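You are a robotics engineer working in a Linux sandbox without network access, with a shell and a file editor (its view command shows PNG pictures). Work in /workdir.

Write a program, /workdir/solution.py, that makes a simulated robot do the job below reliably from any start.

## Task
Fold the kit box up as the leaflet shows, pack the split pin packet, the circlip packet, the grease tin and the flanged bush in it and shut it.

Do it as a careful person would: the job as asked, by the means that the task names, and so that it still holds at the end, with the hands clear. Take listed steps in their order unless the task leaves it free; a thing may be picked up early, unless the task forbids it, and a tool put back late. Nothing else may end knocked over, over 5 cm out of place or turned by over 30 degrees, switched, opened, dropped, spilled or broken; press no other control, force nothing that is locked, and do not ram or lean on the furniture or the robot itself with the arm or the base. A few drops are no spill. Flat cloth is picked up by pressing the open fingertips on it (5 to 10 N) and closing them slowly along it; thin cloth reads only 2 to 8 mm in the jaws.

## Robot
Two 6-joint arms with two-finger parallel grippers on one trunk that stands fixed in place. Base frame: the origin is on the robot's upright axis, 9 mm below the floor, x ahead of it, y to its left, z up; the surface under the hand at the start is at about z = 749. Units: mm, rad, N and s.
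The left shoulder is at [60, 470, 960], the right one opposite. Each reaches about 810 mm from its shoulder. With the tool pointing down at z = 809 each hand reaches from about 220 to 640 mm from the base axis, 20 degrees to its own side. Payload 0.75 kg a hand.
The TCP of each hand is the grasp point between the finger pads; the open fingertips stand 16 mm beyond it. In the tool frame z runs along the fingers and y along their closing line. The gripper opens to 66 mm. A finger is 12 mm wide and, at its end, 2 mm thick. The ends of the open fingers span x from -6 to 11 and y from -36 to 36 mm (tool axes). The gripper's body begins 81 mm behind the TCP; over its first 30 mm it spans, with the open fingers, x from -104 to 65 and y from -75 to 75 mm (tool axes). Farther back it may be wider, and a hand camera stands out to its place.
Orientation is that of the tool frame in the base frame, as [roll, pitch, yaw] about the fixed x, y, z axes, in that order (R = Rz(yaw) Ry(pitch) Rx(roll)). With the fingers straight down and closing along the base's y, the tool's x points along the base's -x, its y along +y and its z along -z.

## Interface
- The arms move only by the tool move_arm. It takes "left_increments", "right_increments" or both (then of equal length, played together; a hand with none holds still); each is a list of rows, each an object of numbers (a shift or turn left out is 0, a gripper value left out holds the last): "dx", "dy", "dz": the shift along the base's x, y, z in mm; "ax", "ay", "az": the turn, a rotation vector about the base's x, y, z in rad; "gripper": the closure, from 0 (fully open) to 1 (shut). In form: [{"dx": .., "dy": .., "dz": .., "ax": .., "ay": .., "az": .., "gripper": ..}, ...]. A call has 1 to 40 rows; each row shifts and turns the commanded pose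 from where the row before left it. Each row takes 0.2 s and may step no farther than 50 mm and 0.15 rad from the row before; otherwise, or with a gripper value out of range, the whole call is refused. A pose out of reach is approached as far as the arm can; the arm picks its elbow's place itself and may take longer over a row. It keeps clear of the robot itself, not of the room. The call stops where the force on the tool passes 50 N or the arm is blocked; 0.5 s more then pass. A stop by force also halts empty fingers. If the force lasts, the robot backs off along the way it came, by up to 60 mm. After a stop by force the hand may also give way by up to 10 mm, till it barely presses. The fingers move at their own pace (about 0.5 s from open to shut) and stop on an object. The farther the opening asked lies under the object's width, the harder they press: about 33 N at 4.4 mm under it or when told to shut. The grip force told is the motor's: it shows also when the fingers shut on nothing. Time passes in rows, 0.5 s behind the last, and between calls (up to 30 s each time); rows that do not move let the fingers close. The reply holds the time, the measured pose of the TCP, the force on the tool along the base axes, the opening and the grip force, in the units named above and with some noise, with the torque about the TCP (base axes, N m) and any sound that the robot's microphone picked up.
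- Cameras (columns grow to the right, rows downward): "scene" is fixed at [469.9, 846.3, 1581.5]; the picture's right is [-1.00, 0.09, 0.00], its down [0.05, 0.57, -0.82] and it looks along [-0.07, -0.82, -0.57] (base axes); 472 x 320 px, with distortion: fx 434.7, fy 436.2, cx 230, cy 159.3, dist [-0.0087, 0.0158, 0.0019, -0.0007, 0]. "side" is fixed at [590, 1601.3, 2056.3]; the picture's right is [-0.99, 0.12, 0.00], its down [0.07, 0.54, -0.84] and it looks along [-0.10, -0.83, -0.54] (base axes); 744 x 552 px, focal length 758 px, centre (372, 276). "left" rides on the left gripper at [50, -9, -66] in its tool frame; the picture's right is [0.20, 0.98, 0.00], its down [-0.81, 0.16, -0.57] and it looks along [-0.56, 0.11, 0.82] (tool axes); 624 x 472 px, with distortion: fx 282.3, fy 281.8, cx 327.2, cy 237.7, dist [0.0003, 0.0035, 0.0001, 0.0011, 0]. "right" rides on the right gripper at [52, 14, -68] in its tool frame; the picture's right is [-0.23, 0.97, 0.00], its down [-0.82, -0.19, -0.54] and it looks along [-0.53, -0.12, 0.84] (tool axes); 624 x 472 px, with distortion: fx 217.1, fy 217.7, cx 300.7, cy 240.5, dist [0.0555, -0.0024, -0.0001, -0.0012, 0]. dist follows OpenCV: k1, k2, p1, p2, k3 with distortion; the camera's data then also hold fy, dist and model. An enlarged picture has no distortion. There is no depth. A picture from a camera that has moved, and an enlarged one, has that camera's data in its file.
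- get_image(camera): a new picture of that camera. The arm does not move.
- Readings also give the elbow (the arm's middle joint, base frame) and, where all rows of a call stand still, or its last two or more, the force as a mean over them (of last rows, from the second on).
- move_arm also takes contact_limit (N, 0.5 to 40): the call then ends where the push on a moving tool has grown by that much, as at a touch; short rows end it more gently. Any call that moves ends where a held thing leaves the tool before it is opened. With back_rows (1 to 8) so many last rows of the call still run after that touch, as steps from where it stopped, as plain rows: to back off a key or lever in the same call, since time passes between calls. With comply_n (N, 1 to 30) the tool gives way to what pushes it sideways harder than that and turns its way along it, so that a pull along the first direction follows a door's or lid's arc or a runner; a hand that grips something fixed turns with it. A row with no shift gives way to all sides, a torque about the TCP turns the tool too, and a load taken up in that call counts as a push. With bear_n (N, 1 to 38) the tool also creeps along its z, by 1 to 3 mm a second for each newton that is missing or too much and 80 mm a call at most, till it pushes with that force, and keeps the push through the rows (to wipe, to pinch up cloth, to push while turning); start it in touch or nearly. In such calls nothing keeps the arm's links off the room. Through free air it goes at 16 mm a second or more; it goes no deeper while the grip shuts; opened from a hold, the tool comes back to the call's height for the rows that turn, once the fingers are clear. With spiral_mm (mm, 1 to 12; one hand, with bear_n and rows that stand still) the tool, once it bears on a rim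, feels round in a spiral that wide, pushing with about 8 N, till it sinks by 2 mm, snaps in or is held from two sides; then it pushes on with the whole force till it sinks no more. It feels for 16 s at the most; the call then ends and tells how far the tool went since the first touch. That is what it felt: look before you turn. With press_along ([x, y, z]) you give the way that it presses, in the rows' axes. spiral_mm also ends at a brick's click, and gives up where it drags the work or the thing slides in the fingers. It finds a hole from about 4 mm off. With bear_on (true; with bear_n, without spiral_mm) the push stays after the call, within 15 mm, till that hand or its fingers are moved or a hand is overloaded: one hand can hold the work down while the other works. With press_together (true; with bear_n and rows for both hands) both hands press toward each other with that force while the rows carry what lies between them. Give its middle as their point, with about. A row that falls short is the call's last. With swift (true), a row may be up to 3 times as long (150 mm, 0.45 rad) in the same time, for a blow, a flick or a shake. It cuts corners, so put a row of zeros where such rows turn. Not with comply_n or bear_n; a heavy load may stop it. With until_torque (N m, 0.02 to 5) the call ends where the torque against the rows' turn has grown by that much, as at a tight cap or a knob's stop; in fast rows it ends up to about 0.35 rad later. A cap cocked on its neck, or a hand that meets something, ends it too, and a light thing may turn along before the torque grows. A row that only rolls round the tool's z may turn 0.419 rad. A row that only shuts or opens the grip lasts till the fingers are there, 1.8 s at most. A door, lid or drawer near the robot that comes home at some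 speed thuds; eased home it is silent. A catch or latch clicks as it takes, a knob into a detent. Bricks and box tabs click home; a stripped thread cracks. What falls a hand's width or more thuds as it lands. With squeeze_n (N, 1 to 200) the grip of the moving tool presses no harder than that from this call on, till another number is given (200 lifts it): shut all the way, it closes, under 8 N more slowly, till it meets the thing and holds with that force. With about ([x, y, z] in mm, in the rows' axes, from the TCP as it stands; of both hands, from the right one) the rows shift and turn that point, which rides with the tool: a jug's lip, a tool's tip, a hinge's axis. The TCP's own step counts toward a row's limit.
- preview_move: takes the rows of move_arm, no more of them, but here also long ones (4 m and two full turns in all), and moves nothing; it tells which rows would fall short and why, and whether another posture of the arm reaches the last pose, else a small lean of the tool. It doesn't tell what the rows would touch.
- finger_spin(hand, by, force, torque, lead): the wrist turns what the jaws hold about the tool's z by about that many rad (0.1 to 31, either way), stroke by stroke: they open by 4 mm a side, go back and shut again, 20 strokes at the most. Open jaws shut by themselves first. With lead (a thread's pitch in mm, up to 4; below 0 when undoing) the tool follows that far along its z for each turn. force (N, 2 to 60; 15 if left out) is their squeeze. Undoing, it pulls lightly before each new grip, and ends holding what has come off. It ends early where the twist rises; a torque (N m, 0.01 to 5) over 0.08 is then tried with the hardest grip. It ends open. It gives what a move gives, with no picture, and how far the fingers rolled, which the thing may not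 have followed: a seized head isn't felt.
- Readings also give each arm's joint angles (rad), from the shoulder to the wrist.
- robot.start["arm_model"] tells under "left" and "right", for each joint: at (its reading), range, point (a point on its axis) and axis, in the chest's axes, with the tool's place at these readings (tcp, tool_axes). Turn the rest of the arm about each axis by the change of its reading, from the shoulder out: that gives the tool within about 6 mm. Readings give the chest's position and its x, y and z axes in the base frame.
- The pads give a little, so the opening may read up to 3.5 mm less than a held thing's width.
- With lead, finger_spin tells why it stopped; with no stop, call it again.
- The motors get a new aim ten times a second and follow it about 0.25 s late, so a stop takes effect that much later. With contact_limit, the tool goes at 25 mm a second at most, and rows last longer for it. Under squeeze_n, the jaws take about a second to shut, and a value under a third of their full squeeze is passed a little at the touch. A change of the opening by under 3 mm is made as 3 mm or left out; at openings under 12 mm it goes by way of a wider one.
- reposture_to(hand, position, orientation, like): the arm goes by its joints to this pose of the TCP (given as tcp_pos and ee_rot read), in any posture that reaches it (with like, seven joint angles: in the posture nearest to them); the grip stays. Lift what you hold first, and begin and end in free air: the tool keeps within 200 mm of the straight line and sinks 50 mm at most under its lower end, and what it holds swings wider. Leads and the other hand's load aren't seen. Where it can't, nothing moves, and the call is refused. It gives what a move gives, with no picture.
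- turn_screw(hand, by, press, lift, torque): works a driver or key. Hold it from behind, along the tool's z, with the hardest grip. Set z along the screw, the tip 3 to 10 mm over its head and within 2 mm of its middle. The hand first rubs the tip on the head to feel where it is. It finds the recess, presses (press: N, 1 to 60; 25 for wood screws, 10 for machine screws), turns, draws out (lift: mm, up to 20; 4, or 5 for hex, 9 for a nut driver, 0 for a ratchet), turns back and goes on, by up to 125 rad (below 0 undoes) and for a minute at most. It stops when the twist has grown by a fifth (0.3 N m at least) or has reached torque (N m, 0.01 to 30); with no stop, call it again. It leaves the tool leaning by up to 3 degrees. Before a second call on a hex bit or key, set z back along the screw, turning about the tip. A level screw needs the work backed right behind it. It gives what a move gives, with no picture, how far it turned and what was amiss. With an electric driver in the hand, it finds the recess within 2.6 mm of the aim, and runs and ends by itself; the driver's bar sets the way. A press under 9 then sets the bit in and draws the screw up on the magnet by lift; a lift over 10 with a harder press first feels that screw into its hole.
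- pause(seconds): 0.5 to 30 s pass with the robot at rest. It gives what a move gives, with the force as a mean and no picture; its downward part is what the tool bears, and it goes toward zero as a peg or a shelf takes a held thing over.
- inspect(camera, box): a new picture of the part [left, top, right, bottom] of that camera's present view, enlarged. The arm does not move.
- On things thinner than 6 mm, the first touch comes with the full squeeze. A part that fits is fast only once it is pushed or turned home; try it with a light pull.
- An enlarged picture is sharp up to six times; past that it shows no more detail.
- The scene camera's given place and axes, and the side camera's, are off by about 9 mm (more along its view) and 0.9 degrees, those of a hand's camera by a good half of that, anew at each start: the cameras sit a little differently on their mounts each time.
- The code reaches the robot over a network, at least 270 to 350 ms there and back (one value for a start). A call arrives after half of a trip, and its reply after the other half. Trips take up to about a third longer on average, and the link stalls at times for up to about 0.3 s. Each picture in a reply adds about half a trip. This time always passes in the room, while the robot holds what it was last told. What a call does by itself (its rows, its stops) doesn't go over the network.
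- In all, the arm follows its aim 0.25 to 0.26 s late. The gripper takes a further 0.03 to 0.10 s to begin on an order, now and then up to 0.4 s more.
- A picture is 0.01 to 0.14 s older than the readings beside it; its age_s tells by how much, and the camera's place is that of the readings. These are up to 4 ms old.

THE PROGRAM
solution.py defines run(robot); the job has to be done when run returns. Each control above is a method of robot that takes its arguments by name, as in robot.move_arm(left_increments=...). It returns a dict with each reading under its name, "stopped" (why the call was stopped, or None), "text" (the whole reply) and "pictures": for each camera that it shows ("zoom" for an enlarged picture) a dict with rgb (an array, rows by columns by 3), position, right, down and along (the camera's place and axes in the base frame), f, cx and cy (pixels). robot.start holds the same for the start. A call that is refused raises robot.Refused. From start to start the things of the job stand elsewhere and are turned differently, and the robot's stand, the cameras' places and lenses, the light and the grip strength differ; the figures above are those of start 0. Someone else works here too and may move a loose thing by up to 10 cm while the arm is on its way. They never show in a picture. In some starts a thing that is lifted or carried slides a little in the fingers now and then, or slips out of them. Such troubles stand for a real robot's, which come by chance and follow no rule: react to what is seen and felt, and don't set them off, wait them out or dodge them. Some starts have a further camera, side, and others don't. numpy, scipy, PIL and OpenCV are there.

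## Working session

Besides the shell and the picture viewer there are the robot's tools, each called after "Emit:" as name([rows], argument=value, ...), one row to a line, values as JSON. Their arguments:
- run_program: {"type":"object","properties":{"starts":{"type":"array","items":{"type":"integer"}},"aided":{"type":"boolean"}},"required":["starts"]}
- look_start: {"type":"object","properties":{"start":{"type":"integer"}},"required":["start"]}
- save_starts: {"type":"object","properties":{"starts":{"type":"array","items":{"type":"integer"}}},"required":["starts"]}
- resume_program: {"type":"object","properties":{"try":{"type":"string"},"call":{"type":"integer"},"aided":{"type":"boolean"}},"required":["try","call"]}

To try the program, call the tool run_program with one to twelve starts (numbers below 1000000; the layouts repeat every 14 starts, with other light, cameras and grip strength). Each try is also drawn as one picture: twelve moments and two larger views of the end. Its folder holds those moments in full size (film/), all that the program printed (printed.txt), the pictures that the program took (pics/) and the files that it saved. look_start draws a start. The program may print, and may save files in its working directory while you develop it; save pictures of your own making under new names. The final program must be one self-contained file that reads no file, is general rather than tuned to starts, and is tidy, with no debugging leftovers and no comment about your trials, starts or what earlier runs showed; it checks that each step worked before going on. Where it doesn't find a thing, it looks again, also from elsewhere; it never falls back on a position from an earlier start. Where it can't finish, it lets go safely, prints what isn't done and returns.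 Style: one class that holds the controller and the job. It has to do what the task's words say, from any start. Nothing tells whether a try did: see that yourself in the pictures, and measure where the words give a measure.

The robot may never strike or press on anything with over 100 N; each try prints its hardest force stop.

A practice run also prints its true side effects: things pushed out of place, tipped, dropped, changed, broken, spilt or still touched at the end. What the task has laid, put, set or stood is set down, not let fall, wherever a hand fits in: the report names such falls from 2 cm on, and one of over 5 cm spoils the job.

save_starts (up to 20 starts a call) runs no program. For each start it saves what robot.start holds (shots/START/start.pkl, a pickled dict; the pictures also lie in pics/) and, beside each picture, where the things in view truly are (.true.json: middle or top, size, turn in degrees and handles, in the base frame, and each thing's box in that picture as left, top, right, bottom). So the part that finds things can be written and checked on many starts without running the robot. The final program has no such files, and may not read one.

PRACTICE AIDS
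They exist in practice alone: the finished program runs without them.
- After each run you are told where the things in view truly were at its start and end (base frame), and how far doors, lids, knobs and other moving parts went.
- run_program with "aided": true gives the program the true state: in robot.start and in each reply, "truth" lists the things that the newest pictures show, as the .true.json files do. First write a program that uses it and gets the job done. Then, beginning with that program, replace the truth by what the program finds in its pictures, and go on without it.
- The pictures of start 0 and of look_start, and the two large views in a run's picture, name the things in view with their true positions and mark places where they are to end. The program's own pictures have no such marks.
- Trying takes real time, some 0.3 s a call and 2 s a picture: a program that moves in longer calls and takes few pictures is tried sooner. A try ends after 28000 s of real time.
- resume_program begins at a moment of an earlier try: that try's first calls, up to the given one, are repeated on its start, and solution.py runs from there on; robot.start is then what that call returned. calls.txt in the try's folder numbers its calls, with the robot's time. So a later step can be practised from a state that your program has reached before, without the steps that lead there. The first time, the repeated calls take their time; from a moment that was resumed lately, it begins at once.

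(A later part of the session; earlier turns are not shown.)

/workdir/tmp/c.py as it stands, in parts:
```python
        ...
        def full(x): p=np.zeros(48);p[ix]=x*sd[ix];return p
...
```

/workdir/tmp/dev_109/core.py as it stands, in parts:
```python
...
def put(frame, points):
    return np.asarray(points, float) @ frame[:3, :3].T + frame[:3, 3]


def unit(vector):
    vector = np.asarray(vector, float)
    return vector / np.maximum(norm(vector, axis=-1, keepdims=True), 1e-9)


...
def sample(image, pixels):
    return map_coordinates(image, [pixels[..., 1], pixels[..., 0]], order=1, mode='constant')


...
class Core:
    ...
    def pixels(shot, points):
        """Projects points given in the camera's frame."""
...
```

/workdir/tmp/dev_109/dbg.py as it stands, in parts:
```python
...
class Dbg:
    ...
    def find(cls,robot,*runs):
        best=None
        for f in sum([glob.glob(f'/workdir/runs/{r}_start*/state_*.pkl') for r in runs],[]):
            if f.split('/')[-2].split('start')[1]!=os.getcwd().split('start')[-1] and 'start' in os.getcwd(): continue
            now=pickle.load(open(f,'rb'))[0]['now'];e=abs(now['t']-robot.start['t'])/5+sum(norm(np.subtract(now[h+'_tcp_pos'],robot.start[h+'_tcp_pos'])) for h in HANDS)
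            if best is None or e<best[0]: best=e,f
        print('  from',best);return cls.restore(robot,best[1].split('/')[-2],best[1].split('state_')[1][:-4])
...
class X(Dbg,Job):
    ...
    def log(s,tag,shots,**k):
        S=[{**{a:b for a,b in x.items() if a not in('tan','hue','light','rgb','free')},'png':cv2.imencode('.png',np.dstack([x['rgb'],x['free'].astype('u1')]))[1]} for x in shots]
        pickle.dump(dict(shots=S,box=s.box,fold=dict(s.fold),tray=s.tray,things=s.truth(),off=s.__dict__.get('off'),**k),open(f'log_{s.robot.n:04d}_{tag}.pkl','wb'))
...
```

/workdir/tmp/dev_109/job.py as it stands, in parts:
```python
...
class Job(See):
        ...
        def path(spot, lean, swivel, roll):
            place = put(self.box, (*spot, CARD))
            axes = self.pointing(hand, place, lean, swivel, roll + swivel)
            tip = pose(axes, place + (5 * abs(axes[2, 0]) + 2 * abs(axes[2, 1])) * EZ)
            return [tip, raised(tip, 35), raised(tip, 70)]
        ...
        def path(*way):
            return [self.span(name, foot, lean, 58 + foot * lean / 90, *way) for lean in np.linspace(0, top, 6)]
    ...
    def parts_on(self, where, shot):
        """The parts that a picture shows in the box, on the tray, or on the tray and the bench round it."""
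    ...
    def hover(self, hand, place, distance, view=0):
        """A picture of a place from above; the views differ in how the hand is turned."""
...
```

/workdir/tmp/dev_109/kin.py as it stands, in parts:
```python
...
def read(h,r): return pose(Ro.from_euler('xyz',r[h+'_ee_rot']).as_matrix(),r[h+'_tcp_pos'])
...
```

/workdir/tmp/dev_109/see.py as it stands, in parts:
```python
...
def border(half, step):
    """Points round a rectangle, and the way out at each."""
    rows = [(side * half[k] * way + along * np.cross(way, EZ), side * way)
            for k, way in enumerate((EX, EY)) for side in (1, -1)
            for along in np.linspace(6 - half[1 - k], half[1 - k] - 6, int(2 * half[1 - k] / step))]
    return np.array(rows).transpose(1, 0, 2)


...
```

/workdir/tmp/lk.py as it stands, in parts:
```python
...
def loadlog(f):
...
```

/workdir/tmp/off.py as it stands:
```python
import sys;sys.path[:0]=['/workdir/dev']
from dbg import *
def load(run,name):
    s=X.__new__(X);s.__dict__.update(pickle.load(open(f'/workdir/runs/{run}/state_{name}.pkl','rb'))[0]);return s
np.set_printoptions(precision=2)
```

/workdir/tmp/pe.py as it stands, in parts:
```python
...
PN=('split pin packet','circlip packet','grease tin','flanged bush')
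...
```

```bash
cd /workdir; sed -n 1,425p dev/job.py
```

```text
from see import *

RIGHT, LEFT = 'right', 'left'
FRONT = ('front', 'top', 'inner')
NOTHING = np.zeros((0, 3))
HOOK = 44
LOCKED = {'front': 90, 'top': 86, 'inner': 94, ('side', 1): 89, ('side', -1): 89, ('front ear', 1): 90, ('front ear', -1): 90}
PINCHED = {'front': 90, 'top': 68, 'inner': 111, ('front ear', 1): 90, ('front ear', -1): 90}
KNACKS = (-2.3, 10, 1.08, 4), (-2.1, 8, 1.35, 7), (-2.8, 14, 1.35, 7), (-1.9, 6, 1.2, 5)      # lean, squeeze, push, pull
SLOTS = (0, 32), (0, -23), (-54, 5), (54, 5)


def ray(angle):
    return np.array([np.cos(rad(angle)), 0, np.sin(rad(angle))])


def held(point, lean=0, flip=1, slant=0):
    """Fingertips at a point, closing along x, leaning toward x and slanting toward y (degrees)."""
    return pose(ry(rad(lean)) @ rx(rad(-slant)) @ np.c_[flip * EY, flip * EX, -EZ], point)


def raised(tip, height):
    return pose(place=(0, 0, height)) @ tip


def backed(tip, way):
    return tip @ pose(place=(0, 0, -way))


def ranked(*choices):
    """All combinations of the choices, each a dict of value and cost, the cheapest first."""
    return sorted(((sum(c[v] for c, v in zip(choices, values)), values) for values in itertools.product(*choices)),
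                  key=lambda entry: entry[0])


def costs(values, rate=0, best=0):
    return {value: rate * abs(value - best) if rate else 0 for value in values}


FLIPS = costs((1, -1))


class Job(See):
    things = np.zeros((0, 3))
    spare, attempt, squared = 18, 0, ()

    def crease(self, name, along=0, fold=None):
        """A frame on a crease: x runs out over the flat panel, z stands on its parent's inner face."""
        parent, point, axis, _ = PANELS[name]
        out = np.cross(EZ, axis)
        return (self.box @ self.frames({**self.fold, **(fold or {})})[parent]
                @ pose(np.c_[out, -axis, EZ], np.r_[point, CARD / 2] + along * np.abs(axis)))

    def pointing(self, hand, place, lean, swivel, roll):
        """The tool's axes when it leans toward its own shoulder, or `swivel` degrees off that way."""
        bearing = np.arctan2(*(self.shoulder[hand] - place)[1::-1]) + rad(swivel)
        return rz(bearing) @ ry(rad(lean)) @ rz(rad(roll - swivel)) @ rx(np.pi)

    # ------------------------------------------------------------------ room

    def arm_cloud(self, hand, q=None, width=None):
        _, points, tool = self.chain(hand, (self.goal[hand] if q is None else q) + self.zero[hand])
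        finger = FINGER + (self.width[hand] if width is None else width) / 2 * EY
        return np.concatenate([put(tool, np.r_[SHELL, finger, finger * [1, -1, 1]]),
                               *(spot + BALL for spot in np.linspace(points[2], points[3], 8))])

    def card_cloud(self, without=(), fold=None):
        frames = self.frames({**self.fold, **(fold or {})})
        cloud = np.concatenate([
            put(frames[name], lattice([*zip(np.min(panel[3], 0), np.max(panel[3], 0)), (1.5, 1.5)], 12))
            for name, panel in PANELS.items() if name not in without])
        return put(self.box, cloud[cloud[:, 2] > 9])

    def room(self, hand, q, width, rigid, card):
        """What an arm's posture has to spare, in about mm, and what limits it."""
        rooms = dict(limits=60 * min(*(q - LOW), *(HIGH - q)) - 2, wrist=60 * (q[4] - .15))
        if min(rooms.values()) > -1:
            _, points, tool = self.chain(hand, q + self.zero[hand])
            finger = FINGER + width / 2 * EY
            shell = put(tool, np.concatenate([SHELL, finger, finger * [1, -1, 1]]))
            height = shell[:, 2] - self.box[2, 3]
            rooms.update(platform=np.maximum(shell[:, 0] - 185, shell[:, 2] - 845).min(),
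                         bench=min(2 * (height[:len(SHELL)].min() - 3), 10 * (height.min() + 4)))
        rooms = {name: min(value, 4 * value) for name, value in rooms.items()}
        for name, cloud, margin in (('thing', rigid, 8), ('card', card, -3)):
            if len(cloud) and min(rooms.values()) > -4:
                way = unit(points[3] - points[2])
                along = np.clip((cloud - points[2]) @ way, 0, FOREARM)
                gap = norm(cloud - points[2] - along[:, None] * way, axis=1).min() - 34
                local = (cloud - tool[:3, 3]) @ tool[:3, :3]
                local = local[(np.abs(local - (-19, 0, -105)) < (115, 105, 150)).all(1)]
                if len(local):
                    outside = np.maximum(BLOCKS[:, None, :, 0] - local, local - BLOCKS[:, None, :, 1])
                    local[:, 1] = np.abs(local[:, 1]) - width / 2
                    gap = min(gap, (norm(np.maximum(outside, 0), axis=2) + np.minimum(outside.max(2), 0)).min(),
                              (local @ FINGER_FACES[:, :3].T + FINGER_FACES[:, 3]).max(1).min())
                rooms[name] = gap - margin
        return min((value, name) for name, value in rooms.items())

    def mind_platform(self, folds):
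        """The card's points on its way through these folds, which must stay clear of the robot's platform."""
        sweep = np.concatenate([self.card_cloud(fold=fold) for fold in folds])
        gap = sweep[:, 0].min() - PLATFORM[:, 0].max() + 6
        if gap < -4:
            raise RuntimeError('the card would meet the platform')
        self.spare = min(self.spare, gap)
        return sweep

    def check_grip(self, hand, low, high):
        if not self.dry and not low < self.now[hand + '_gripper_width'] < high:
            raise RuntimeError(f'the {hand} hand has no hold')

    def postures(self, hand, tips, q=None):
        for tip in tips:
            q = self.joints_for(hand, tip, q)
            yield q

    def choose(self, hand, path, options, width=OPEN, rigid=None, card=(), need=-4):
        """The option whose path has the most room for its cost; `rigid` may hold a cloud for each of its poses."""
        rigid = self.arm_cloud(OTHER[hand]) if rigid is None else rigid
        clouds = [np.r_[self.things, cloud] for cloud in (rigid if isinstance(rigid, list) else [rigid])]
        if self.attempt:
            extras = np.random.default_rng(self.attempt).uniform(0, 2, len(options))
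            options = sorted(((cost + extra, option) for (cost, option), extra in zip(options, extras)), key=lambda entry: entry[0])
        best, found = -np.inf, None
        why = {}  # dev
        for cost, option in options:
            least = (18, '')
            if least[0] - cost <= best:
                break
            for q, cloud in zip(self.postures(hand, path(*option)), itertools.cycle(clouds)):
                least = min(least, self.room(hand, q, width, cloud, card))
                if least[0] <= max(best + cost, need):
                    why[least[1]] = why.get(least[1], 0) + 1  # dev
                    break
            else:
                best, found, tightest = least[0] - cost, option, least
        if found is None:
            self.note(why)
            raise RuntimeError(f'the {hand} hand has no room')
        self.note('choose', hand[0], found, tightest[1], round(tightest[0]))
        self.spare = min(self.spare, tightest[0])
        return found

    def reach(self, hand, tip, width, height=40):
        """Goes up, across and down to a fingertip pose, clear of everything."""
        rigid, card = np.r_[self.things, self.arm_cloud(OTHER[hand])], self.card_cloud()
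        here, last = self.wanted(hand), self.joints_for(hand, tip, None)
        best, tips, rigid = -np.inf, None, np.r_[rigid, card]
        for cost, (level, detour) in ranked(costs((70, 100, 140, 190, 250), .017), costs((0, .5, 1), 4)):
            if 12 - cost <= best:
                break
            level += self.box[2, 3]
            up, over = raised(here, max(level - here[2, 3], 0)), raised(tip, max(level - tip[2, 3], height))
            a, b = self.joints_for(hand, up, self.goal[hand]), self.joints_for(hand, over, last)
            shares = np.linspace(0, 1, 13)[:, None]
            across = a + shares * (b - a) + 4 * detour * shares * (1 - shares) * (self.rest[hand] - (a + b) / 2)
            least = min(12, *(self.room(hand, q, OPEN, rigid, ())[0] for q in across))
            if least > -5 and least - cost > best:
                best, tips = least - cost, [up] + [self.tip_at(hand, q) for q in across[1:]]
        if tips is None:
            raise RuntimeError(f'the {hand} hand has no free way')
        self.move(hand, *tips, speed=170, push=(0, 0, 0), width=(self.width[hand], width))
        self.move(hand, tip, speed=70)
        self.settle(hand)

    def away(self, hand):
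        self.reach(hand, self.tip_at(hand, self.rest[hand]), self.width[hand], 0)

    def lift(self, hand, height=60):
        self.move(hand, raised(self.wanted(hand), 4), speed=20, push=(0, 0, 0), free=False)
        self.withdraw(hand, raised(self.wanted(hand), height))

    def swept(self, hand, tips, width):
        return np.concatenate([self.arm_cloud(hand, q, width) for q in self.postures(hand, tips)])

    def stand(self, hand, spots, width, rigid=None, card=None):
        """Where the fingertips can stand on the flat card: open, they stand level; shut, not so flat that they dig in."""
        def path(spot, lean, swivel, roll):
            place = put(self.box, (*spot, CARD))
            axes = self.pointing(hand, place, lean, swivel, roll + swivel)
            tip = pose(axes, place + (5 * abs(axes[2, 0]) + 2 * abs(axes[2, 1])) * EZ)
            return [tip, raised(tip, 35), raised(tip, 70)]
        options = ranked(spots, costs((0, 15, 25, 35, 45, 55), .1), costs(range(-90, 91, 30), .02),
                         costs((0, 180) if width else (-135, -90, -45, 0, 45, 90, 135), .01))
        options = [(cost, way) for cost, way in options if np.tan(rad(way[1])) * abs(np.sin(rad(way[3]))) < .72]
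        return path(*self.choose(hand, path, options, width, rigid, self.card_cloud() if card is None else card))[0]

    def press(self, hand, tip, width, force=14):
        self.reach(hand, raised(tip, 6), width)
        self.move(hand, tip, speed=15, push=(0, 0, -force))
        self.ease(hand)

    def ease(self, hand, most=33):
        if not self.dry and self.now[hand + '_force'][2] > most + 2:
            self.move(hand, push=self.push[hand] * most / self.now[hand + '_force'][2])

    def shift(self, target):
        spots = {(x, y): norm((x, y - 40)) / 20 for x in (-40, 0, 40) for y in (0, 40, 95, 150)}
        tip = self.stand(RIGHT, spots, OPEN)
        end = target @ inv(self.box) @ tip
        self.press(RIGHT, tip, OPEN)
        way = unit(end[:3, 3] - tip[:3, 3])
        self.move(RIGHT, push=4 * way - 14 * EZ)
        self.move(RIGHT, end, speed=30)
        self.tell('dragged', RIGHT)
        self.move(RIGHT, pose(place=(self.tip(RIGHT) - end)[:3, 3] * [1, 1, 0]) @ end, speed=30, push=-14 * EZ)
        self.lift(RIGHT)
        self.look(place=target)

    # ------------------------------------------------------------------ flat panels

    def span(self, name, foot, lean, width, flip, along, slant):
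        """One fingertip stands on a panel's parent; the other lies farther out, raised by the lean."""
        low = CARD / 2 + 5 * abs(np.sin(rad(slant))) * np.cos(rad(lean)) + 2 * np.sin(rad(max(lean, 0)))
        return self.crease(name, along) @ held(np.array([foot, 0, low]) + width / 2 * ray(lean), -lean, flip, slant)

    def catch(self, name, length, foot, way):
        """Stands astride a flat panel and takes its edge off the bench; the inner finger has to bear on the card."""
        lean, squeeze, weight, pull = KNACKS[self.attempt % len(KNACKS)]
        downs = [self.span(name, foot, share * lean, length - foot, *way) for share in (1, .74, .48)]
        self.squeeze = 200
        self.reach(RIGHT, raised(downs[0], 5), OPEN)
        for down in downs:
            if self.pressing(RIGHT):
                self.move(RIGHT, raised(down, 6), speed=20, push=(0, 0, 0), free=False)
                self.move(RIGHT, width=OPEN, free=False)
            self.move(RIGHT, down, speed=10, push=-12 * EZ)
            self.tell('down', RIGHT)
            self.move(RIGHT, width=length - foot - 2)
            self.move(RIGHT, push=-np.clip(42 - self.now['right_force'][2], 12, 24) * EZ)
            self.tell('caught', RIGHT)
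            if self.dry or self.now['right_grasp_force'] > 1.5:
                break
        self.ease(RIGHT, 30)
        push, self.squeeze = weight * self.push[RIGHT] - pull * self.crease(name)[:3, 0], squeeze
        self.move(RIGHT, self.span(name, foot, 2, length - foot, *way), speed=4, push=push, width=length)
        self.tell('raised', RIGHT)
        return push

    def prise(self, name, length, alongs, top=36):
        """Raises a flat panel by its edge: one finger stands on its parent, the other draws the edge in."""
        foot = length - 58

        def path(*way):
            return [self.span(name, foot, lean, 58 + foot * lean / 90, *way) for lean in np.linspace(0, top, 6)]
        way = self.choose(RIGHT, path, ranked(FLIPS, alongs, costs(range(-20, 21, 10), .2)), card=self.card_cloud([name]))
        tips, push, raised_by = path(*way), self.catch(name, length, foot, way), 0
        for self.squeeze, part, most in ((self.squeeze, tips[1:3], 40), (self.squeeze, tips[3:4], 30), (min(self.squeeze, 8), tips[4:], 26)):
            self.move(RIGHT, *part, speed=12, push=push * min(1, most / norm(push)), width=length)
            self.tell('prised', RIGHT)
            raised_by += 7.7 * (self.dry or self.now['right_grasp_force'] > 2.5)
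        back = [self.span(name, foot, lean, OPEN - 2, *way) for lean in (*np.linspace(top, 20, 4), 0)]
        self.move(RIGHT, push=-8 * EZ)
        self.move(RIGHT, tips[-1], back[0], speed=7, width=(length - foot / 2, OPEN), push=-3 * EZ)
        self.move(RIGHT, *back[1:-1], speed=30)
        self.move(RIGHT, raised(back[-2], 8), speed=20, push=(0, 0, 0))
        self.move(RIGHT, raised(back[-1], 50))
        self.look({name: raised_by})

    def undercut(self, name, length, alongs):
        """Raises a panel too slippery to prise: its edge rides up the outer finger, then the inner one presses its parent down."""
        stages = ((8, -.8, 5, 0, 8), (0, -.8, 5, 0, 8), (0, 10, 3, 0, 8), (0, 10, 3, 22, 8), (-3, 30, 24, 22, 0),
                  (-17, 15, 3, 0, 0), (-20, 1.5, 0, 0, 0), (-14, 6, 0, 0, 0), (6, 12, 0, 0, 0))

        def path(flip, along, side):
            return [self.crease(name, along) @ pose(rz(-side * rad(twist)), (length + x, 0, z)) @ held(-OPEN / 2 * ray(-lean), lean, flip, side * slant)
                    for x, z, lean, slant, twist in stages]
        tips = path(*self.choose(RIGHT, path, ranked(FLIPS, alongs, FLIPS), card=self.card_cloud([name])))
        inward = -self.crease(name)[:3, 0]
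        self.press(RIGHT, tips[0], OPEN, 3)
        self.move(RIGHT, tips[1], speed=10, push=8 * inward - 4 * EZ)
        self.move(RIGHT, *tips[2:5], speed=25, push=np.outer((8, 8, 5.5), inward))
        self.tell('undercut', RIGHT)
        self.move(RIGHT, *tips[5:7], speed=25, push=3 * inward - np.outer((3, 12), EZ))
        self.tell('undercut', RIGHT)
        self.move(RIGHT, *tips[7:], speed=20, push=np.zeros((2, 3)), free=False)
        self.lift(RIGHT)
        self.look({name: 23})

    def bend(self, name, length, final, alongs, then=()):
        """Takes a half raised panel by its faces and turns it about its crease."""
        angle = self.fold[name]
        depth = min(17, length * np.sin(rad(angle)) - 3)

        def closing(now, flip, along, slant, lean):
            skew = rad(90 - now - lean)
            width = depth * np.tan(skew) + CARD / np.cos(skew)
            point = length * ray(now) - depth * ray(90 - lean) - (width / 2 - 1) * ray(-lean)
            return self.crease(name, along) @ held(point, lean, flip, slant), width

        def turning(fold, flip, along, slant):
            return self.crease(name, along, fold) @ held((length - depth) * ray(fold[name]), 90 - fold[name], flip, slant)

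        def path(*way):
            folds = [{name: now} for now in np.linspace(90 - way[3], final, 7)] + list(then)
            return [closing(angle, *way)[0]] + [turning(fold, *way[:3]) for fold in folds]
        way = self.choose(RIGHT, path, ranked(FLIPS, alongs, costs(range(-30, 31, 10), .2), costs((10, 5, 0), .2, 10)), 20,
                          card=self.card_cloud([key for key, panel in PANELS.items() if name in (key, panel[0])]))
        tips, widths = zip(*[closing(now, *way) for now in np.linspace(angle, 90 - way[3], 6)])
        self.squeeze = 30
        self.reach(RIGHT, tips[0], min(widths[0] + 20, OPEN))
        self.move(RIGHT, width=0, free=False)
        self.move(RIGHT, *tips[:2], speed=8, free=False)
        self.move(RIGHT, *tips[2:], speed=15, free=False)
        self.tell('pinched', RIGHT)
        self.check_grip(RIGHT, .9, 9)
        self.move(RIGHT, *path(*way)[2:8], speed=20, free=False)
        self.tell('bent', RIGHT)
        return way[:3], length - depth

    def let_back(self, name, way, radius):
        flip, along, slant = way
        tips = [self.crease(name, along) @ held(radius * ray(now), 90 - now, flip, slant) for now in np.linspace(132, 78, 5)]
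        self.wait(4)
        self.move(RIGHT, *tips, speed=25, free=False)
        self.move(RIGHT, width=30, free=False)
        self.withdraw(RIGHT, backed(self.wanted(RIGHT), 45))
        self.look({name: 78})

    def overfold(self, name, alongs, foot, stages, seconds):
        """One finger stands on a panel's parent, the other bends the panel so far that it will spring back to square."""
        widths = [width for _, width in stages]

        def path(*way):
            return [self.span(name, foot, *stage, *way) for stage in stages]
        tips = path(*self.choose(RIGHT, path, ranked(FLIPS, alongs, costs(range(-20, 21, 10), .2)), 20, card=self.card_cloud([name])))
        self.squeeze = 200
        self.press(RIGHT, tips[0], OPEN, 16)
        self.tell('stood', RIGHT)
        self.move(RIGHT, *tips, speed=10, width=widths)
        self.wait(seconds)
        self.tell('flat', RIGHT)
        self.move(RIGHT, *tips[::-1], speed=20, width=widths[::-1], push=-8 * EZ)
        self.lift(RIGHT, 70)

    def fold_side(self, name):
        """Stands a side up; its ears give way outward meanwhile."""
        alongs = costs((-45, -20, 0, 20, 45), .05)
        self.mind_platform([{name: 25}, {name: 138}])
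        self.clear(LEFT)
        if self.fold[name] < 15:
            self.prise(name, 49.2, alongs)
        if 15 <= self.fold[name] < 67:
            self.let_back(name, *self.bend(name, 49.2, 138, alongs))
        if self.fold[name] >= 67:
            self.overfold(name, alongs, -40, ((16, OPEN), (29, 55), (35, 43), (36, 32), (35, 24), (26, 21)), 4)
            self.squared = {*self.squared, name}
            self.look({name: 88, ('front ear', name[1]): -15, ('back ear', name[1]): -15})

    # ------------------------------------------------------------------ one hand holds, one pushes

    def pressing(self, hand):
        return self.push[hand][2] < -5

    def clear(self, hand):
        if self.pressing(hand):
            self.lift(hand)
        if np.abs(self.goal[hand] - self.rest[hand]).max() > .05:
            self.away(hand)

    def pair(self, hand, path, options, width, rigid, card, partner):
        """A way for one hand, and what `partner` chooses for the other beside it."""
        spare, plans = self.spare, []
        while len(plans) < 6 and all(plan[0] < 8 for plan in plans):
            self.spare, way = 18, None
            try:
                way = self.choose(hand, path, options, width, rigid, card)
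                other = partner([self.arm_cloud(hand, q, width) for q in self.postures(hand, path(*way))])
                plans.append((self.spare, way, other))
            except RuntimeError:
                plans += [(-np.inf, None, None)] * (2 if way else 6)
            options = [option for option in options if option[1] != way]
        least, way, other = max(plans, key=lambda plan: plan[0])
        self.spare = min(spare, least)
        if way is None:
            raise RuntimeError('the hands have no room')
        return way, other

    def team_up(self, hand, path, options, width, spots, moving, folds, stance=0, later=NOTHING):
        """Chooses a way for one hand, and sets the other on the card where it is out of that way."""
        holder, card = OTHER[hand], self.card_cloud(moving)
        sweep = self.mind_platform(folds)
        if self.pressing(holder) and self.room(holder, self.goal[holder], stance, (), sweep)[0] > 0:
            with contextlib.suppress(RuntimeError):
                return self.choose(hand, path, options, width, None, card, 5)
        way, stand = self.pair(hand, path, options, width, later, card,
                               lambda clouds: self.stand(holder, spots, stance, np.concatenate(clouds), sweep))
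        self.clear(hand)
        if self.pressing(holder):
            self.lift(holder)
        self.press(holder, stand, stance, 25 if stance else 14)
        return way

    def fold_ear(self, name):
        side, start = ('side', name[1]), max(self.fold[name], self.fold[name] / 3)
        folds = [{name: angle, side: np.interp(angle, (0, 90), (min(self.fold[side] + 6, 88), 87))}
                 for angle in np.linspace(start, 138, 9)]

        def path(flip, radius, slant):
            tips = [self.crease(name, 4 * name[1], fold) @ pose(ry(-rad(fold[name]))) for fold in folds]
            up = np.sign(tips[0][2, 1])
            grip = pose(rz(up * rad(slant)) @ np.c_[flip * up * EX, flip * EZ, -up * EY], radius * EX)
            tips = [tip @ grip for tip in tips]
            return [raised(tips[0], 50)] + tips + [raised(tips[5], 50)]
        corner = self.crease(name)[:3, 3]
        spots = {(x, y): max(0, 220 - norm(put(self.box, (x, y, 0)) - corner)) / 40
                 for x in (-80, -40, 0, 40, 80) for y in (-160, -100, -40, 30)}
        options = ranked(FLIPS, costs((40, 32), .3, 40), costs((0, 10, 20, 30), .12))
        tips = path(*self.team_up(RIGHT, path, options, 20, spots, [name, side], folds[::2]))[1:-1]
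        self.squeeze = 30
        self.reach(RIGHT, tips[0], 40 - min(start, 0))
        self.move(RIGHT, width=0, free=False)
        self.check_grip(RIGHT, .9, 9)
        self.move(RIGHT, *tips[1:], speed=35, free=False)
        self.tell('ear', RIGHT)
        self.wait(4)
        self.move(RIGHT, *tips[-2:4:-1], speed=35, free=False)
        self.move(RIGHT, width=30, free=False)
        self.withdraw(RIGHT, raised(self.wanted(RIGHT), 50))
        self.look({name: 80})

    def follow(self, tip):
        """Takes the box to have slid back or forth as far as the right hand stands off this pose."""
        self.box = self.box @ pose(place=EY * (self.box[:3, 1] @ (self.tip(RIGHT) - tip)[:3, 3]))
```

```bash
cd /workdir; python tmp/st.py 109 0,1 'look|flat' 256 | cut -c1-200; grep -n "STEP 2" runs/109_start256/full.txt; sed -n 228,252p runs/109_start256/calls.txt | tr '\n' ';'; cat dev/dbg.py; cat tmp/pe.py
```

```text
== 256
[80] look 0.78: 
[91] look 0.79: box[0 1 0]
[109] look 0.80: box[0 1 0] Rw=25
[122] look 0.85 BAD Rw 85/77:  Rw=77
[129] flat: box[0 -1 0] Rw=172 | r [63 199 7] e[2 -2 1] F[1 -1 21] w21 g2
[135] look 0.75:  Rw=100
[144] look 0.76: 
[162] look 0.80:  Rs=20
[175] look 0.67: box[1 0 0] Rs=78
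[180] flat: box[1 0 0] Rbe=-26 Rfe=-26 Rs=147 | r [72 -2 10] e[1 -2 2] F[2 0 17] w23 g5
[186] look 0.68 BAD Rbe 20/-9: box[1 -1 0] Rbe=-9 Rfe=-9 Rs=87
[203] look 0.71: box[0 -1 0] Ls=20
[216] look 0.62:  Ls=78
[222] flat: box[-1 0 0] Lbe=-22 Lfe=-22 Ls=146 | r [-70 0 12 ] e[1 0 3] F[5 -2 20] w23 g3
[228] look 0.65 BAD Lbe -15/-7: box[0 -1 0] Lbe=-7 Lfe=-7 Ls=86
65:STEP 2 fold the right back ear t=475 call 228
72:STEP 2 fold the right back ear t=543 call 269
228 476.4 s get_image;229 482.8 s move_arm;230 484.2 s move_arm;231 485.3 s move_arm;232 486.4 s move_arm;233 490.8 s move_arm;234 493.1 s move_arm;235 494.1 s move_arm;236 495.1 s move_arm;237 496.2 s move_arm;238 497.9 s move_arm;239 500.8 s move_arm;240 502.6 s move_arm;241 503.7 s move_arm;242 504.9 s move_arm;243 506.2 s move_arm;244 507.6 s move_arm;245 509.2 s move_arm;246 511.9 s move_arm;247 513.4 s move_arm;248 514.9 s move_arm;249 517.6 s move_arm;250 518.0 s inspect;251 518.5 s inspect;252 519.0 s get_image;"""Development helpers: state snapshots for resume_program, truth printing."""
import pickle,numpy as np,cv2,os,glob
from core import *
np.set_printoptions(suppress=True,linewidth=200,precision=1)
NAMES={'front wall':'front','wall top':'top','inner wall':'inner','back wall':'back','lid':'lid','lid flap':'flap'}
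for w,s in HANDS.items():
    NAMES.update({w+' side':('side',s),w+' front ear':('front ear',s),w+' back ear':('back ear',s),w+' lid wing':('wing',s)})
def short(k): return k if isinstance(k,str) else 'LR'[k[1]>0]+''.join(w[0] for w in k[0].split())
class Spy:
    def __init__(s,robot): s.r=robot;s.start=robot.start;s.Refused=robot.Refused;s.n=0;s.last=robot.start;s.trace=[]
    def __getattr__(s,name):
        def f(**k):
            s.n+=1;s.last=getattr(s.r,name)(**k)
            s.trace.append((s.n,name,{a:b for a,b in s.last.items() if a!='pictures'}))
            for a in s.last['text'].splitlines():
                if any(w in a.lower() for w in('sound','hear','micro','click','thud')): print('  SOUND',s.n,a[:200])
            return s.last
        return f
class Dbg:
    def truth(s): return {t['name']:t for t in s.robot.last.get('truth',[])}
    def true_fold(s): return {NAMES[n[8:]]:t['now'] for n,t in s.truth().items() if n[8:] in NAMES}
    def true_box(s):
        b=s.truth().get('kit box');return None if b is None else pose(rz(rad(b['yaw'])),np.array(b['centre'])-[0,0,1.5])
    def note(s,*a):
        if not s.dry or s.__dict__.get('loud'): print('  ',*a)
    def tell(s,tag,*hands):
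        if s.dry: return
        o=f'[{s.robot.n}] {tag}:';b=s.truth().get('kit box')
        if b: d=inv(s.box)@s.__dict__.get("off",np.eye(4))@s.true_box();o+=' box%s y%.0f t%s'%(d[:3,3].round().astype(int),deg(np.arctan2(d[1,0],d[0,0])),b['tilt'])
        old=s.__dict__.setdefault('told',{});new={k:v for k,v in s.true_fold().items() if abs(v-old.get(k,0))>1.5};old.update(new)
        o+=' '+' '.join(f'{short(k)}={v:.0f}' for k,v in sorted(new.items(),key=lambda x:short(x[0])))
        for h in hands: o+=f" | {h[0]} {put(inv(s.box),s.tip(h)[:3,3])} e{s.box[:3,:3].T@(s.tip(h)-s.wanted(h))[:3,3]} F{(s.box[:3,:3].T@s.now[h+'_force']).round().astype(int)} w{s.now[h+'_gripper_width']:.0f} g{s.now[h+'_grasp_force']:.0f}"
        print(' '.join(o.split()),flush=True)
    def mark(s,name):
        if s.dry: return
        pickle.dump(({k:v for k,v in s.__dict__.items() if k!='robot'},s.robot.n),open(f'state_{name}.pkl','wb'));print('MARK',name,s.robot.n,flush=True)
    @classmethod
    def restore(cls,robot,run,name):
        s=cls.__new__(cls);d,n=pickle.load(open(f'/workdir/runs/{run}/state_{name}.pkl','rb'));s.__dict__.update(d);s.robot=Spy(robot);s.robot.n=n;s.__dict__.pop('last',0);return s
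    @classmethod
    def find(cls,robot,*runs):
        best=None
        for f in sum([glob.glob(f'/workdir/runs/{r}_start*/state_*.pkl') for r in runs],[]):
            if f.split('/')[-2].split('start')[1]!=os.getcwd().split('start')[-1] and 'start' in os.getcwd(): continue
            now=pickle.load(open(f,'rb'))[0]['now'];e=abs(now['t']-robot.start['t'])/5+sum(norm(np.subtract(now[h+'_tcp_pos'],robot.start[h+'_tcp_pos'])) for h in HANDS)
            if best is None or e<best[0]: best=e,f
        print('  from',best);return cls.restore(robot,best[1].split('/')[-2],best[1].split('state_')[1][:-4])
    def snap(s,tag,cam='scene',at=(0,0,30),r=130):
        if s.dry: return
        sh=s.shoot(cam) if cam in HANDS else s.shoot(cam,put(s.box,at),r);cv2.imwrite(f'v{s.robot.n:03d}_{tag}.png',sh['rgb'][...,::-1]);return sh
    def at(s,p,z=(0,0,-1),y=(1,0,0)):
        z=unit(z);x=unit(np.cross(y,z));return s.box@pose(np.c_[x,np.cross(z,x),z],p)
    def to(s,h,T,width=None):
        q=s.joints_for(h,T,None);print('  q',h,np.round(q,2).tolist());s.swing(h,q,width)
    def play(s,tracks,free=True):
        super().play(tracks,free)
        if s.dry: return
        with open('lag.pkl','ab') as f:
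            for h in tracks:
                q=s.joints(h);ax,pt,T=s.chain(h,q);J=np.cross(ax,(T@TIP)[:3,3]-pt)*1e-3
                pickle.dump(dict(n=s.robot.n,h=h,q=q,e=q-s.solve(h,s.aim[h],q)-s.lag_terms(h,q,0*q)@s.lag[h],d=s.drift[h].copy(),t=J@s.now[h+'_force'],p=s.push[h]),f)
    def upright(s,h,p,bend=.6):
        P=put(s.box,p);d=s.box[:3,:3].T@unit((s.shoulder[h]-P)*[1,1,0])
        for a in range(0,80,3):
            z=lean(a,d)
            if s.joints_for(h,s.at(p,z,np.cross(d,EZ)),None)[2]>bend: return z,np.cross(d,EZ)
def guarded(f):
    def run(robot):
        import sys
        out=sys.stdout;sys.stdout=open('full.txt','w')
        inner(robot)
        sys.stdout.close();sys.stdout=out
        print(''.join([l[:160] for l in open('full.txt') if not l.startswith((' ','[','MARK','STEP','blank','calib'))][-4:]))
    def inner(robot):
        try: f(robot)
        except Exception as e:
            import traceback;print('ERROR',repr(e),[(x.name,x.lineno) for x in traceback.extract_tb(e.__traceback__)][1:])
    return run
def lean(a,d=(1,0,0)): return -np.cos(rad(a))*EZ-np.sin(rad(a))*unit(d)
from job import *
class X(Dbg,Job):
    trust=True
    def log(s,tag,shots,**k):
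        S=[{**{a:b for a,b in x.items() if a not in('tan','hue','light','rgb','free')},'png':cv2.imencode('.png',np.dstack([x['rgb'],x['free'].astype('u1')]))[1]} for x in shots]
        pickle.dump(dict(shots=S,box=s.box,fold=dict(s.fold),tray=s.tray,things=s.truth(),off=s.__dict__.get('off'),**k),open(f'log_{s.robot.n:04d}_{tag}.pkl','wb'))
    def shoot(s,*a,**k):
        sh=super().shoot(*a,**k);s.__dict__.setdefault('T',{}).update(s.truth());return sh
    def fine_box(s,T):
        F={NAMES[n[8:]]:t['now'] for n,t in T.items() if n[8:] in NAMES};fr=s.frames({**s.fold,**F});A=[];B=[]
        if 'kit box' in T: A.append((0,0));B.append(T['kit box']['centre'][:2])
        for n,t in T.items():
            k=NAMES.get(n[8:]);p=k
            while p and p!='floor' and p in F: p=PANELS[p][0]
            if k and p=='floor': A.append(put(fr[PANELS[k][0]],(*PANELS[k][1],1.5))[:2]);B.append(t['pivot'][:2])
        if len(A)<3: return None,F
        A=np.array(A)@[1,1j];B=np.array(B)@[1,1j];a=np.angle(((B-B.mean())*np.conj(A-A.mean())).sum());c=B.mean()-A.mean()*np.exp(1j*a)
        return pose(rz(a),(c.real,c.imag,s.box[2,3])),F
    def true_box(s):
        b=s.truth().get('kit box');return None if b is None else pose(rz(rad(b['yaw'])),(*b['centre'][:2],s.box[2,3]+b['centre'][2]-s.__dict__.setdefault('z0',b['centre'][2])))
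    def anchor(s): s.off=s.box@inv(s.fine_box(s.T)[0]);s.true_box()
    def look(s,expect=(),place=None):
        s.fold.update(expect)
        if place is not None: s.box=place
        if s.dry: return
        shots=s.glance();B,F=s.fine_box(s.T);B=None if B is None else s.off@B
        s.log('look',shots,expect=dict(expect),B=B,F=F)
        st=s.box,s.fold;share=s.fit(shots,list(expect));s.judge('look %.2f'%share,B,F)
        if share<.12: s.box,s.fold=st;raise RuntimeError('the box is not where it should be')
    def glance(s): s.T={};return super().glance()
    def refit(s,shots):
        B,F=s.fine_box(s.T);B=None if B is None else s.off@B
        s.log('review',shots,expect={},B=B,F=F);super().refit(shots);s.judge('review',B,F)
    def judge(s,o,B,F):
        if B is not None:
            d=inv(B)@s.box
            if s.apart(B,s.box)>5:
                o+=' BADPOSE %s %.1f'%(d[:2,3],deg(heading(d)))
                if not s.trust: s.box=B
        for k,v in F.items():
            if abs(v-s.fold[k])>6 and k not in s.fast:
                o+=' BAD %s %.0f/%.0f'%(short(k),s.fold[k],v)
                if not s.trust: s.fold[k]=v
        s.robot.last=dict(s.robot.last,truth=list(s.T.values()));s.tell(o)
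    def begin(s,k,name):
        print('STEP',k,name,'t=%.0f'%s.now['t'],'call',s.robot.n,flush=True)
        pickle.dump(({k:v for k,v in s.__dict__.items() if k!='robot'},s.robot.n),open(f'state_{s.robot.n}.pkl','wb'))
        if k>=s.__dict__.get('last',99) or s.attempt>=s.__dict__.get('most',9): raise SystemError('enough')
    def go(s):
        left=s.work()
        if left: print('FAILED',left[0]);return
        for h in HANDS: s.clear(h)
        s.mark('end');s.look();print('DONE',{short(k):round(v) for k,v in s.true_fold().items()})
R,L='right','left'
from lk import *
import glob
PN=('split pin packet','circlip packet','grease tin','flanged bush')
def run(f):
    s,d=loadlog(f);shot=d['shots'][0];s.tray=d['tray']
    if 'scan' in f:
        t=s.find_tray([shot],s.tray,300);s.tray=s.tray if t is None else t
    P=s.parts_on(os.environ.get('W','tray'),shot);o='';T={n:put(d['off'],t['centre']) for n,t in d['things'].items() if n in PN}
    T={n:c for n,c in T.items() if (np.abs(put(inv(s.tray),c))[:2]<TRAY[:2]).all()}
    for n,c in T.items():
        m=[p for p in P if norm(p['frame'][:2,3]-c[:2])<15]
        z=sorted(d['things'][n]['size'][:2])
        o+=f" {n[:4]}:"+(f"{norm(m[0]['frame'][:2,3]-c[:2]):.0f}/{m[0]['sides'][0]-z[0]:+.0f}{m[0]['sides'][1]-z[1]:+.0f}"+'!'*int(m[0]['round']!=(n in PN[2:]))+'?'*(not m[0]['whole']) if m else 'MISS')
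    o+=' extra'*sum(all(norm(p['frame'][:2,3]-c[:2])>=15 for c in T.values()) for p in P)
    return s,shot,o
if __name__=='__main__':
    for f in sorted(glob.glob(sys.argv[1])): print(f.split('start')[1][:-4].replace('/log',''),run(f)[2])
```

```bash
cd /workdir; python - <<'E'
import glob,re
n=0
for d in sorted(glob.glob('runs/*_start*')):
    r=int(d.split('/')[1][:3])
    if r not in (78,81,82,84,85,87,94,100,101,109): continue
    try: L=open(d+'/full.txt').read().splitlines()
    except: continue
    on=False;ev=[];seen=False;last=''
    for l in L:
        if l.startswith('STEP'): on='pack' in l;seen|=on
        elif on:
            if 'grip:' in l: last=re.sub(r'.*\| (.) \[.* (\S+) ?\] e.*(w\d+ g\d+)',r'\1 z\2 \3',l)
            if 'slip stop' in l: ev.append(l.strip()+' '+last[-22:])
            if l.startswith('pack'): ev.append(l[10:11]+l[16:50])
    n+=seen
    if ev: print(d[5:],ev[:5])
print(n)
E
```

```text
078_start149 ['4: no part is to be seen', '4: no part is to be seen', '4: no part is to be seen', '4: no part is to be seen']
078_start152 ['4: no part is to be seen', '4: no part is to be seen', '4: no part is to be seen', '4: no part is to be seen']
081_start156 ['slip stop 3 l z11.3 w44 g10']
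081_start157 ['slip stop 3 r z14.7 w45 g12']
081_start163 ['3: the part did not go into the box', 'slip stop 5 l z13.6 w54 g4', '3: the part is not in the fingers', 'slip stop 5 l z9.9 w56 g5', '3: the part is not in the fingers']
081_start165 ['4: the part is not in the fingers']
082_start169 ['2: the part is not in the fingers']
082_start175 ['slip stop 5 r z5.6 w41 g12', '2: the part is not in the fingers']
082_start177 ['1: the part is not in the fingers', 'slip stop 3 l z7.4 w39 g10', '2: the part is not in the fingers', 'slip stop 9 l z19.2 w47 g7', '3: the part is not in the fingers']
082_start180 ['4: the part is not in the fingers']
082_start181 ['2: the part is not in the fingers']
082_start195 ['slip stop 1 r z9.9 w48 g10']
084_start165 ['2: the part is not in the fingers', 'slip stop 5 r z9.8 w43 g8', '2: the part is not in the fingers', '2: the part is not where it was', '2: the part is not where it was']
085_start165 ['slip stop 3 r z10.2 w38 g10', '1: the part is not in the fingers', 'slip stop 13 r z13.2 w29 g10', '1: the part is not in the fingers']
085_start168 ['slip stop 4 r z6.3 w42 g10', '1: the part is not in the fingers', 'slip stop 3 r z8.6 w38 g7']
085_start195 ['slip stop 4 r z8. w31 g10', '1: the part is not in the fingers', 'slip stop 4 r z6.7 w40 g10', '1: the part is not in the fingers']
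087_start205 ['slip stop 12 r z10.7 w29 g11']
094_start213 ['2: the part is not in the fingers']
094_start219 ['slip stop 4 l z6.9 w39 g10', '1: the part is not in the fingers', 'slip stop 3 l z8.4 w37 g9', '1: the part is not in the fingers', 'slip stop 1 l z8.4 w37 g9']
100_start224 ['slip stop 4 r z7. w42 g9', '1: the part is not in the fingers', 'slip stop 4 r z7.6 w41 g10', '1: the part is not in the fingers', 'slip stop 4 r z6.1 w42 g10']
100_start227 ['slip stop 3 l z7.8 w40 g11', '1: the part is not in the fingers', '1: the part is not in the fingers']
100_start230 ['slip stop 1 r z6.5 w46 g10', '2: the part is not in the fingers']
100_start233 ['1: the part is not in the fingers', 'slip stop 4 l z10. w37 g11']
100_start236 ['2: the part is not in the fingers']
101_start229 ['4: a move was stopped in row 1 (rig']
101_start233 ['4: the part did not go into the box']
101_start238 ['2: the part is not in the fingers']
101_start245 ['3: the box is not where it should b']
109_start237 ['slip stop 21 r z12.4 w41 g7', '4: the right hand has no hold', '4: no part is to be seen', '4: no part is to be seen', 'slip stop 5 r z26.9 w23 g11']
109_start253 ['2: the right hand has no hold']
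109_start254 ['slip stop 7 l z17.3 w43 g12', '2: the left hand has no hold']
89
```

```bash
cd /workdir/tmp; cat lk.py | head -30; cat > col.py <<'E'
from pe import *
import random
fs=sorted(glob.glob('../runs/10[019]_start*/log_*_scan.pkl'))+sorted(glob.glob('../runs/109_start*/log_*_near.pkl'))
R={n:[] for n in PN}
for f in fs:
    s,d=loadlog(f);shot=d['shots'][0];s.tray=d['tray']
    P=s.parts_on('tray',shot)
    for n,t in d['things'].items():
        if n in PN:
            c=put(d['off'],t['centre']);m=[p for p in P if norm(p['frame'][:2,3]-c[:2])<15]
            if m:
                p=m[0];pts=put(p['frame'],np.concatenate([unit(border((20,20),4)[0])*r*p['sides'][0]/2 for r in (.55,.7,.85)])+PART_HEIGHT*EZ)
                px=s.pixels(shot,put(inv(shot['pose']),pts));v=np.log(np.array([sample(shot['rgb'][...,k].astype(float),px) for k in range(3)])+15)
                R[n].append((np.median(v[0]-v[1]),np.median(v[1]-v[2]),p['sides'].mean(),min(t['size'][:2])))
for n in PN:
    a=np.array(R[n]);print(n,len(a));print(np.percentile(a,(0,5,50,95,100),axis=0).T.round(2).tolist())
E
python col.py
```

```text
from off import *
import glob
def loadlog(f):
    d=pickle.load(open(f,'rb'));run=f.split('/')[-2];n=int(f.split('log_')[1][:4])
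    ns=[int(g.split('state_')[1][:-4]) for g in glob.glob(f'/workdir/runs/{run}/state_[0-9]*.pkl')]
    s=load(run,str(max([k for k in ns if k<=n] or [min(ns)])));s.box,s.fold=d['box'],dict(d['fold'])
    for x in d['shots']:
        im=cv2.imdecode(x['png'],-1);x['rgb'],x['free']=np.ascontiguousarray(im[...,:3]),im[...,3].astype('f4');image=x['rgb'].astype('f4')
        x['tan']=cv2.GaussianBlur(image[...,0]-image[...,2],(0,0),.8);x['hue']=cv2.GaussianBlur(x['tan']/(image.sum(2)+60),(0,0),1.5)
        x['light']=np.log(cv2.GaussianBlur(image.sum(2),(0,0),.7)+30)
    return s,d
def grid(ims,n):
    h,w=max(i.shape[0] for i in ims),max(i.shape[1] for i in ims);W=np.zeros((h*-(-len(ims)//n),w*n,3),'u1')
    for k,i in enumerate(ims): W[k//n*h:k//n*h+i.shape[0],k%n*w:k%n*w+i.shape[1]]=i
    cv2.imwrite('/workdir/tmp/m.png',W[...,::-1])
split pin packet 86
[[-0.13, -0.1, -0.03, 0.0, 0.04], [-0.18, -0.15, -0.04, 0.01, 0.03], [42.25, 48.69, 53.46, 59.57, 61.06], [37.0, 37.0, 39.0, 43.0, 43.0]]
circlip packet 70
[[-0.09, -0.06, -0.0, 0.02, 0.04], [-0.13, -0.1, -0.0, 0.04, 0.07], [35.28, 44.11, 48.77, 53.2, 54.52], [39.0, 39.0, 43.0, 45.0, 45.0]]
grease tin 60
[[-0.08, -0.05, 0.0, 0.04, 0.06], [-0.12, -0.09, -0.01, 0.03, 0.05], [36.0, 42.71, 49.5, 51.97, 53.0], [45.0, 45.0, 49.0, 51.0, 51.0]]
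flanged bush 52
[[0.17, 0.19, 0.26, 0.32, 0.34], [0.19, 0.24, 0.35, 0.53, 0.62], [35.0, 35.87, 39.0, 41.6, 43.13], [39.0, 39.0, 42.0, 44.0, 44.0]]
```

```bash
cd /workdir; cat tmp/ed.py; cat tmp/drv_dev.py; sed -n 420,470p dev/core.py
```

```text
def sub(path,*pairs):
    t=open(path).read()
    for a,b in zip(pairs[::2],pairs[1::2]):
        if isinstance(a,tuple):
            i=t.index(a[0]);j=t.index(a[1],i+1);t=t[:i]+b+t[j:]
        else:
            assert t.count(a)==1,(t.count(a),a);t=t.replace(a,b)
    open(path,'w').write(t)
import sys,os;sys.path[:0]=['/workdir/dev']
from dbg import *
@guarded
def run(robot):
    s=X(Spy(robot));s.most=7;n=int(os.getcwd().split('start')[-1])
    if n%4==1: s.fixed.pop('side',0)
    s.survey(); s.anchor()
    s.go()
            size = 2 * np.array([lens['cx'], lens['cy']])
            frame = np.r_[np.clip(middle - reach, 0, size - 40), np.clip(middle + reach, 30, size - 10)]
            shot = dict(self.robot.inspect(camera=camera, box=[int(v) for v in frame])['pictures']['zoom'])
        shot['name'] = camera
        if camera in HANDS:
            shot['q'] = self.joints(camera)
            shot['pose'] = self.chain(camera, shot['q'] + self.zero[camera])[2] @ self.mount[camera]
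        else:
            shot['pose'] = self.fixed[camera]
        image = shot['rgb'].astype('f4')
        shot['tan'] = cv2.GaussianBlur(image[..., 0] - image[..., 2], (0, 0), .8)
        shot['hue'] = cv2.GaussianBlur(shot['tan'] / (image.sum(2) + 60), (0, 0), 1.5)
        shot['light'] = np.log(cv2.GaussianBlur(image.sum(2), (0, 0), .7) + 30)
        hidden, lumps = np.zeros(image.shape[:2], 'u1'), [PLATFORM] * (camera not in HANDS)
        for hand in HANDS:
            lumps += self.hulls(hand, self.joints(hand), self.now[hand + '_gripper_width'])[:2 if hand == camera else None]
        for lump in lumps:
            lump = put(inv(shot['pose']), lump)
            if lump[:, 2].max() > 20:
                lump[:, 2] = np.maximum(lump[:, 2], 3)
                corners = np.clip(self.pixels(shot, lump), -2e4, 2e4).astype('i4')
                cv2.fillConvexPoly(hidden, cv2.convexHull(corners), 1)
        hidden[[0, -1]] = hidden[:, [0, -1]] = 1
        shot['free'] = 1 - cv2.dilate(hidden, np.ones((9, 9))).astype('f4')
        return shot

    def seen_on(self, shot, layer, points):
        """A layer of a picture at points in the room, and whether they are in sight."""
        local = put(inv(shot['pose']), points)
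        spots = self.pixels(shot, local)
        return sample(shot[layer], spots), (sample(shot['free'], spots) > .99) & (local[..., 2] > 0)

    def search(self, shots, layer, contrast, points, ways, spans, yaws, step, order=1, taken=()):
        """The level pose at which a layer falls off most along `ways` at `points`, and the share that does.

        With order 2 a rise counts as much as a fall. `taken` lists places and radii that are left out."""
        xs, ys = (np.arange(low, high, step) for low, high in spans)
        fields = {}
        for level in np.unique(points[:, 2]):
            grid = np.stack(np.meshgrid(xs, ys, level, indexing='ij'), -1)[:, :, 0]
            total, count = 0, 0
            for shot in shots:
                view, sight = self.seen_on(shot, layer, grid)
                sight = cv2.erode(sight.astype('u1'), np.ones((5, 5)))
                slope = -np.tensordot([1, 1j], np.gradient(cv2.GaussianBlur(view, (0, 0), .8)), 1)
                total, count = total + sight * (slope / np.hypot(np.abs(slope), contrast)) ** order, count + sight
            fields[level] = total / np.maximum(count, len(shots) ** .5)
        size, best = int(norm(points[:, :2], axis=1).max() / step) + 1, (-1, None)
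        for yaw in yaws:
            cells = size - np.rint((points @ rz(yaw).T)[:, :2] / step).astype(int)
            weights = np.conj((ways @ rz(yaw).T)[:, :2] @ [1, 1j]) ** order / len(points)
```

```bash
cd /workdir; cat > solution.py <<'E'
import sys,os;sys.path[:0]=['/workdir/dev']
from dbg import *
@guarded
def run(robot):
    s=X.find(robot,'109')
    for v in (0,1):
        s.log('heap',[s.hover(R,put(s.box,(x,0,0)),220,v) for x in (-70,0,70)])
E
```

```text
(no output)
```

Emit:
resume_program(try="109_start237", call=604, aided=true)

```text
start 237: the program ran to its end; ended at 1461 s after 26 calls; force stops 0; side effects: circlip packet was let fall 4 cm into its place; picture: runs/110_start237/film.png
truly, at the start (base frame, mm): kit box middle [362.0, -285.0, 732.0], turned -101.0 degrees; split pin packet middle [444.0, 26.0, 744.0], turned -66.0 degrees; kit box inside top [364.0, -285.0, 733.0], turned -101.0 degrees; circlip packet middle [462.0, -73.0, 743.0], turned 149.0 degrees; grease tin middle [371.0, 33.0, 743.0], turned -152.0 degrees; flanged bush middle [349.0, -57.0, 743.0], turned -143.0 degrees; kit box back wall middle [457.0, -304.0, 732.0], turned to -0.0 degrees (shut 90.0, open 0.0); kit box front wall middle [268.0, -265.0, 732.0], turned to -0.0 degrees (shut 90.0, open 0.0); kit box left side middle [387.0, -161.0, 732.0], turned to 0.0 degrees (shut 90.0, open 0.0); service kit tray middle [405.0, -4.0, 737.0], turned -95.0 degrees; kit box wall top middle [241.0, -260.0, 732.0], turned to -0.0 degrees (shut 90.0, open 0.0); kit box left back ear middle [481.0, -180.0, 732.0], turned to 0.0 degrees (shut 90.0, open 0.0); kit box left front ear middle [292.0, -142.0, 732.0], turned to -0.0 degrees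 (shut 90.0, open 0.0); kit box right side middle [337.0, -408.0, 732.0], turned to 0.0 degrees (shut 90.0, open 0.0); kit box inner wall middle [214.0, -254.0, 732.0], turned to -0.0 degrees (shut 90.0, open 0.0); kit box right back ear middle [431.0, -427.0, 732.0], turned to 0.0 degrees (shut 90.0, open 0.0)
truly, at the end (base frame, mm): kit box middle [297.0, -230.0, 732.0], turned -124.0 degrees; split pin packet middle [331.0, -189.0, 743.0], turned -32.0 degrees; kit box inside top [299.0, -231.0, 733.0], turned -124.0 degrees; circlip packet middle [369.0, -181.0, 776.0], turned 42.0 degrees; grease tin middle [280.0, -219.0, 742.0], turned -46.0 degrees; flanged bush middle [322.0, -250.0, 742.0], turned 53.0 degrees; kit box right lid wing middle [370.0, -392.0, 821.0], turned to 99.7 degrees (shut 90.0, open 0.0); kit box right side middle [240.0, -314.0, 756.0], turned to 89.6 degrees (shut 90.0, open 0.0); kit box right back ear middle [314.0, -330.0, 756.0], turned to 85.7 degrees (shut 90.0, open 0.0); kit box wall top middle [240.0, -191.0, 780.0], turned to 93.7 degrees (shut 90.0, open 0.0); kit box right front ear middle [200.0, -251.0, 756.0], turned to 89.6 degrees (shut 90.0, open 0.0); kit box lid middle [430.0, -320.0, 805.0], turned to 0.2 degrees (shut 90.0, open 0.0); kit box lid flap middle [474.0, -349.0, 868.0], turned to 45.8 degrees (shut 90.0, open 0.0); kit box inner wall middle [244.0, -193.0, 756.0], turned to 85.5 degrees (shut 90.0, open 0.0); kit box back wall middle [372.0, -280.0, 747.0], turned to 39.5 degrees (shut 90.0, open 0.0); kit box front wall middle [238.0, -189.0, 756.0], turned to 89.4 degrees (shut 90.0, open 0.0)
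truly, parts that move: kit box back wall turns from 90 (shut) to 0 (open) degrees: -0 at the start, -0.9 to 55.7 on the way, 39.5 at the end; kit box front wall turns from 90 (shut) to 0 (open) degrees: -0 at the start, -0.2 to 90.5 on the way, 89.4 at the end; kit box left side turns from 90 (shut) to 0 (open) degrees: 0 at the start, 0 to 147 on the way, 89.8 at the end; kit box wall top turns from 90 (shut) to 0 (open) degrees: -0 at the start, -0.2 to 97.7 on the way, 93.7 at the end; kit box left back ear turns from 90 (shut) to 0 (open) degrees: 0 at the start, -24.9 to 137.7 on the way, 85.8 at the end; kit box left front ear turns from 90 (shut) to 0 (open) degrees: -0 at the start, -24.6 to 135.4 on the way, 89.6 at the end; kit box right side turns from 90 (shut) to 0 (open) degrees: 0 at the start, 0 to 145.3 on the way, 89.6 at the end; kit box inner wall turns from 90 (shut) to 0 (open) degrees: -0 at the start, -0.2 to 114 on the way, 85.5 at the end
```

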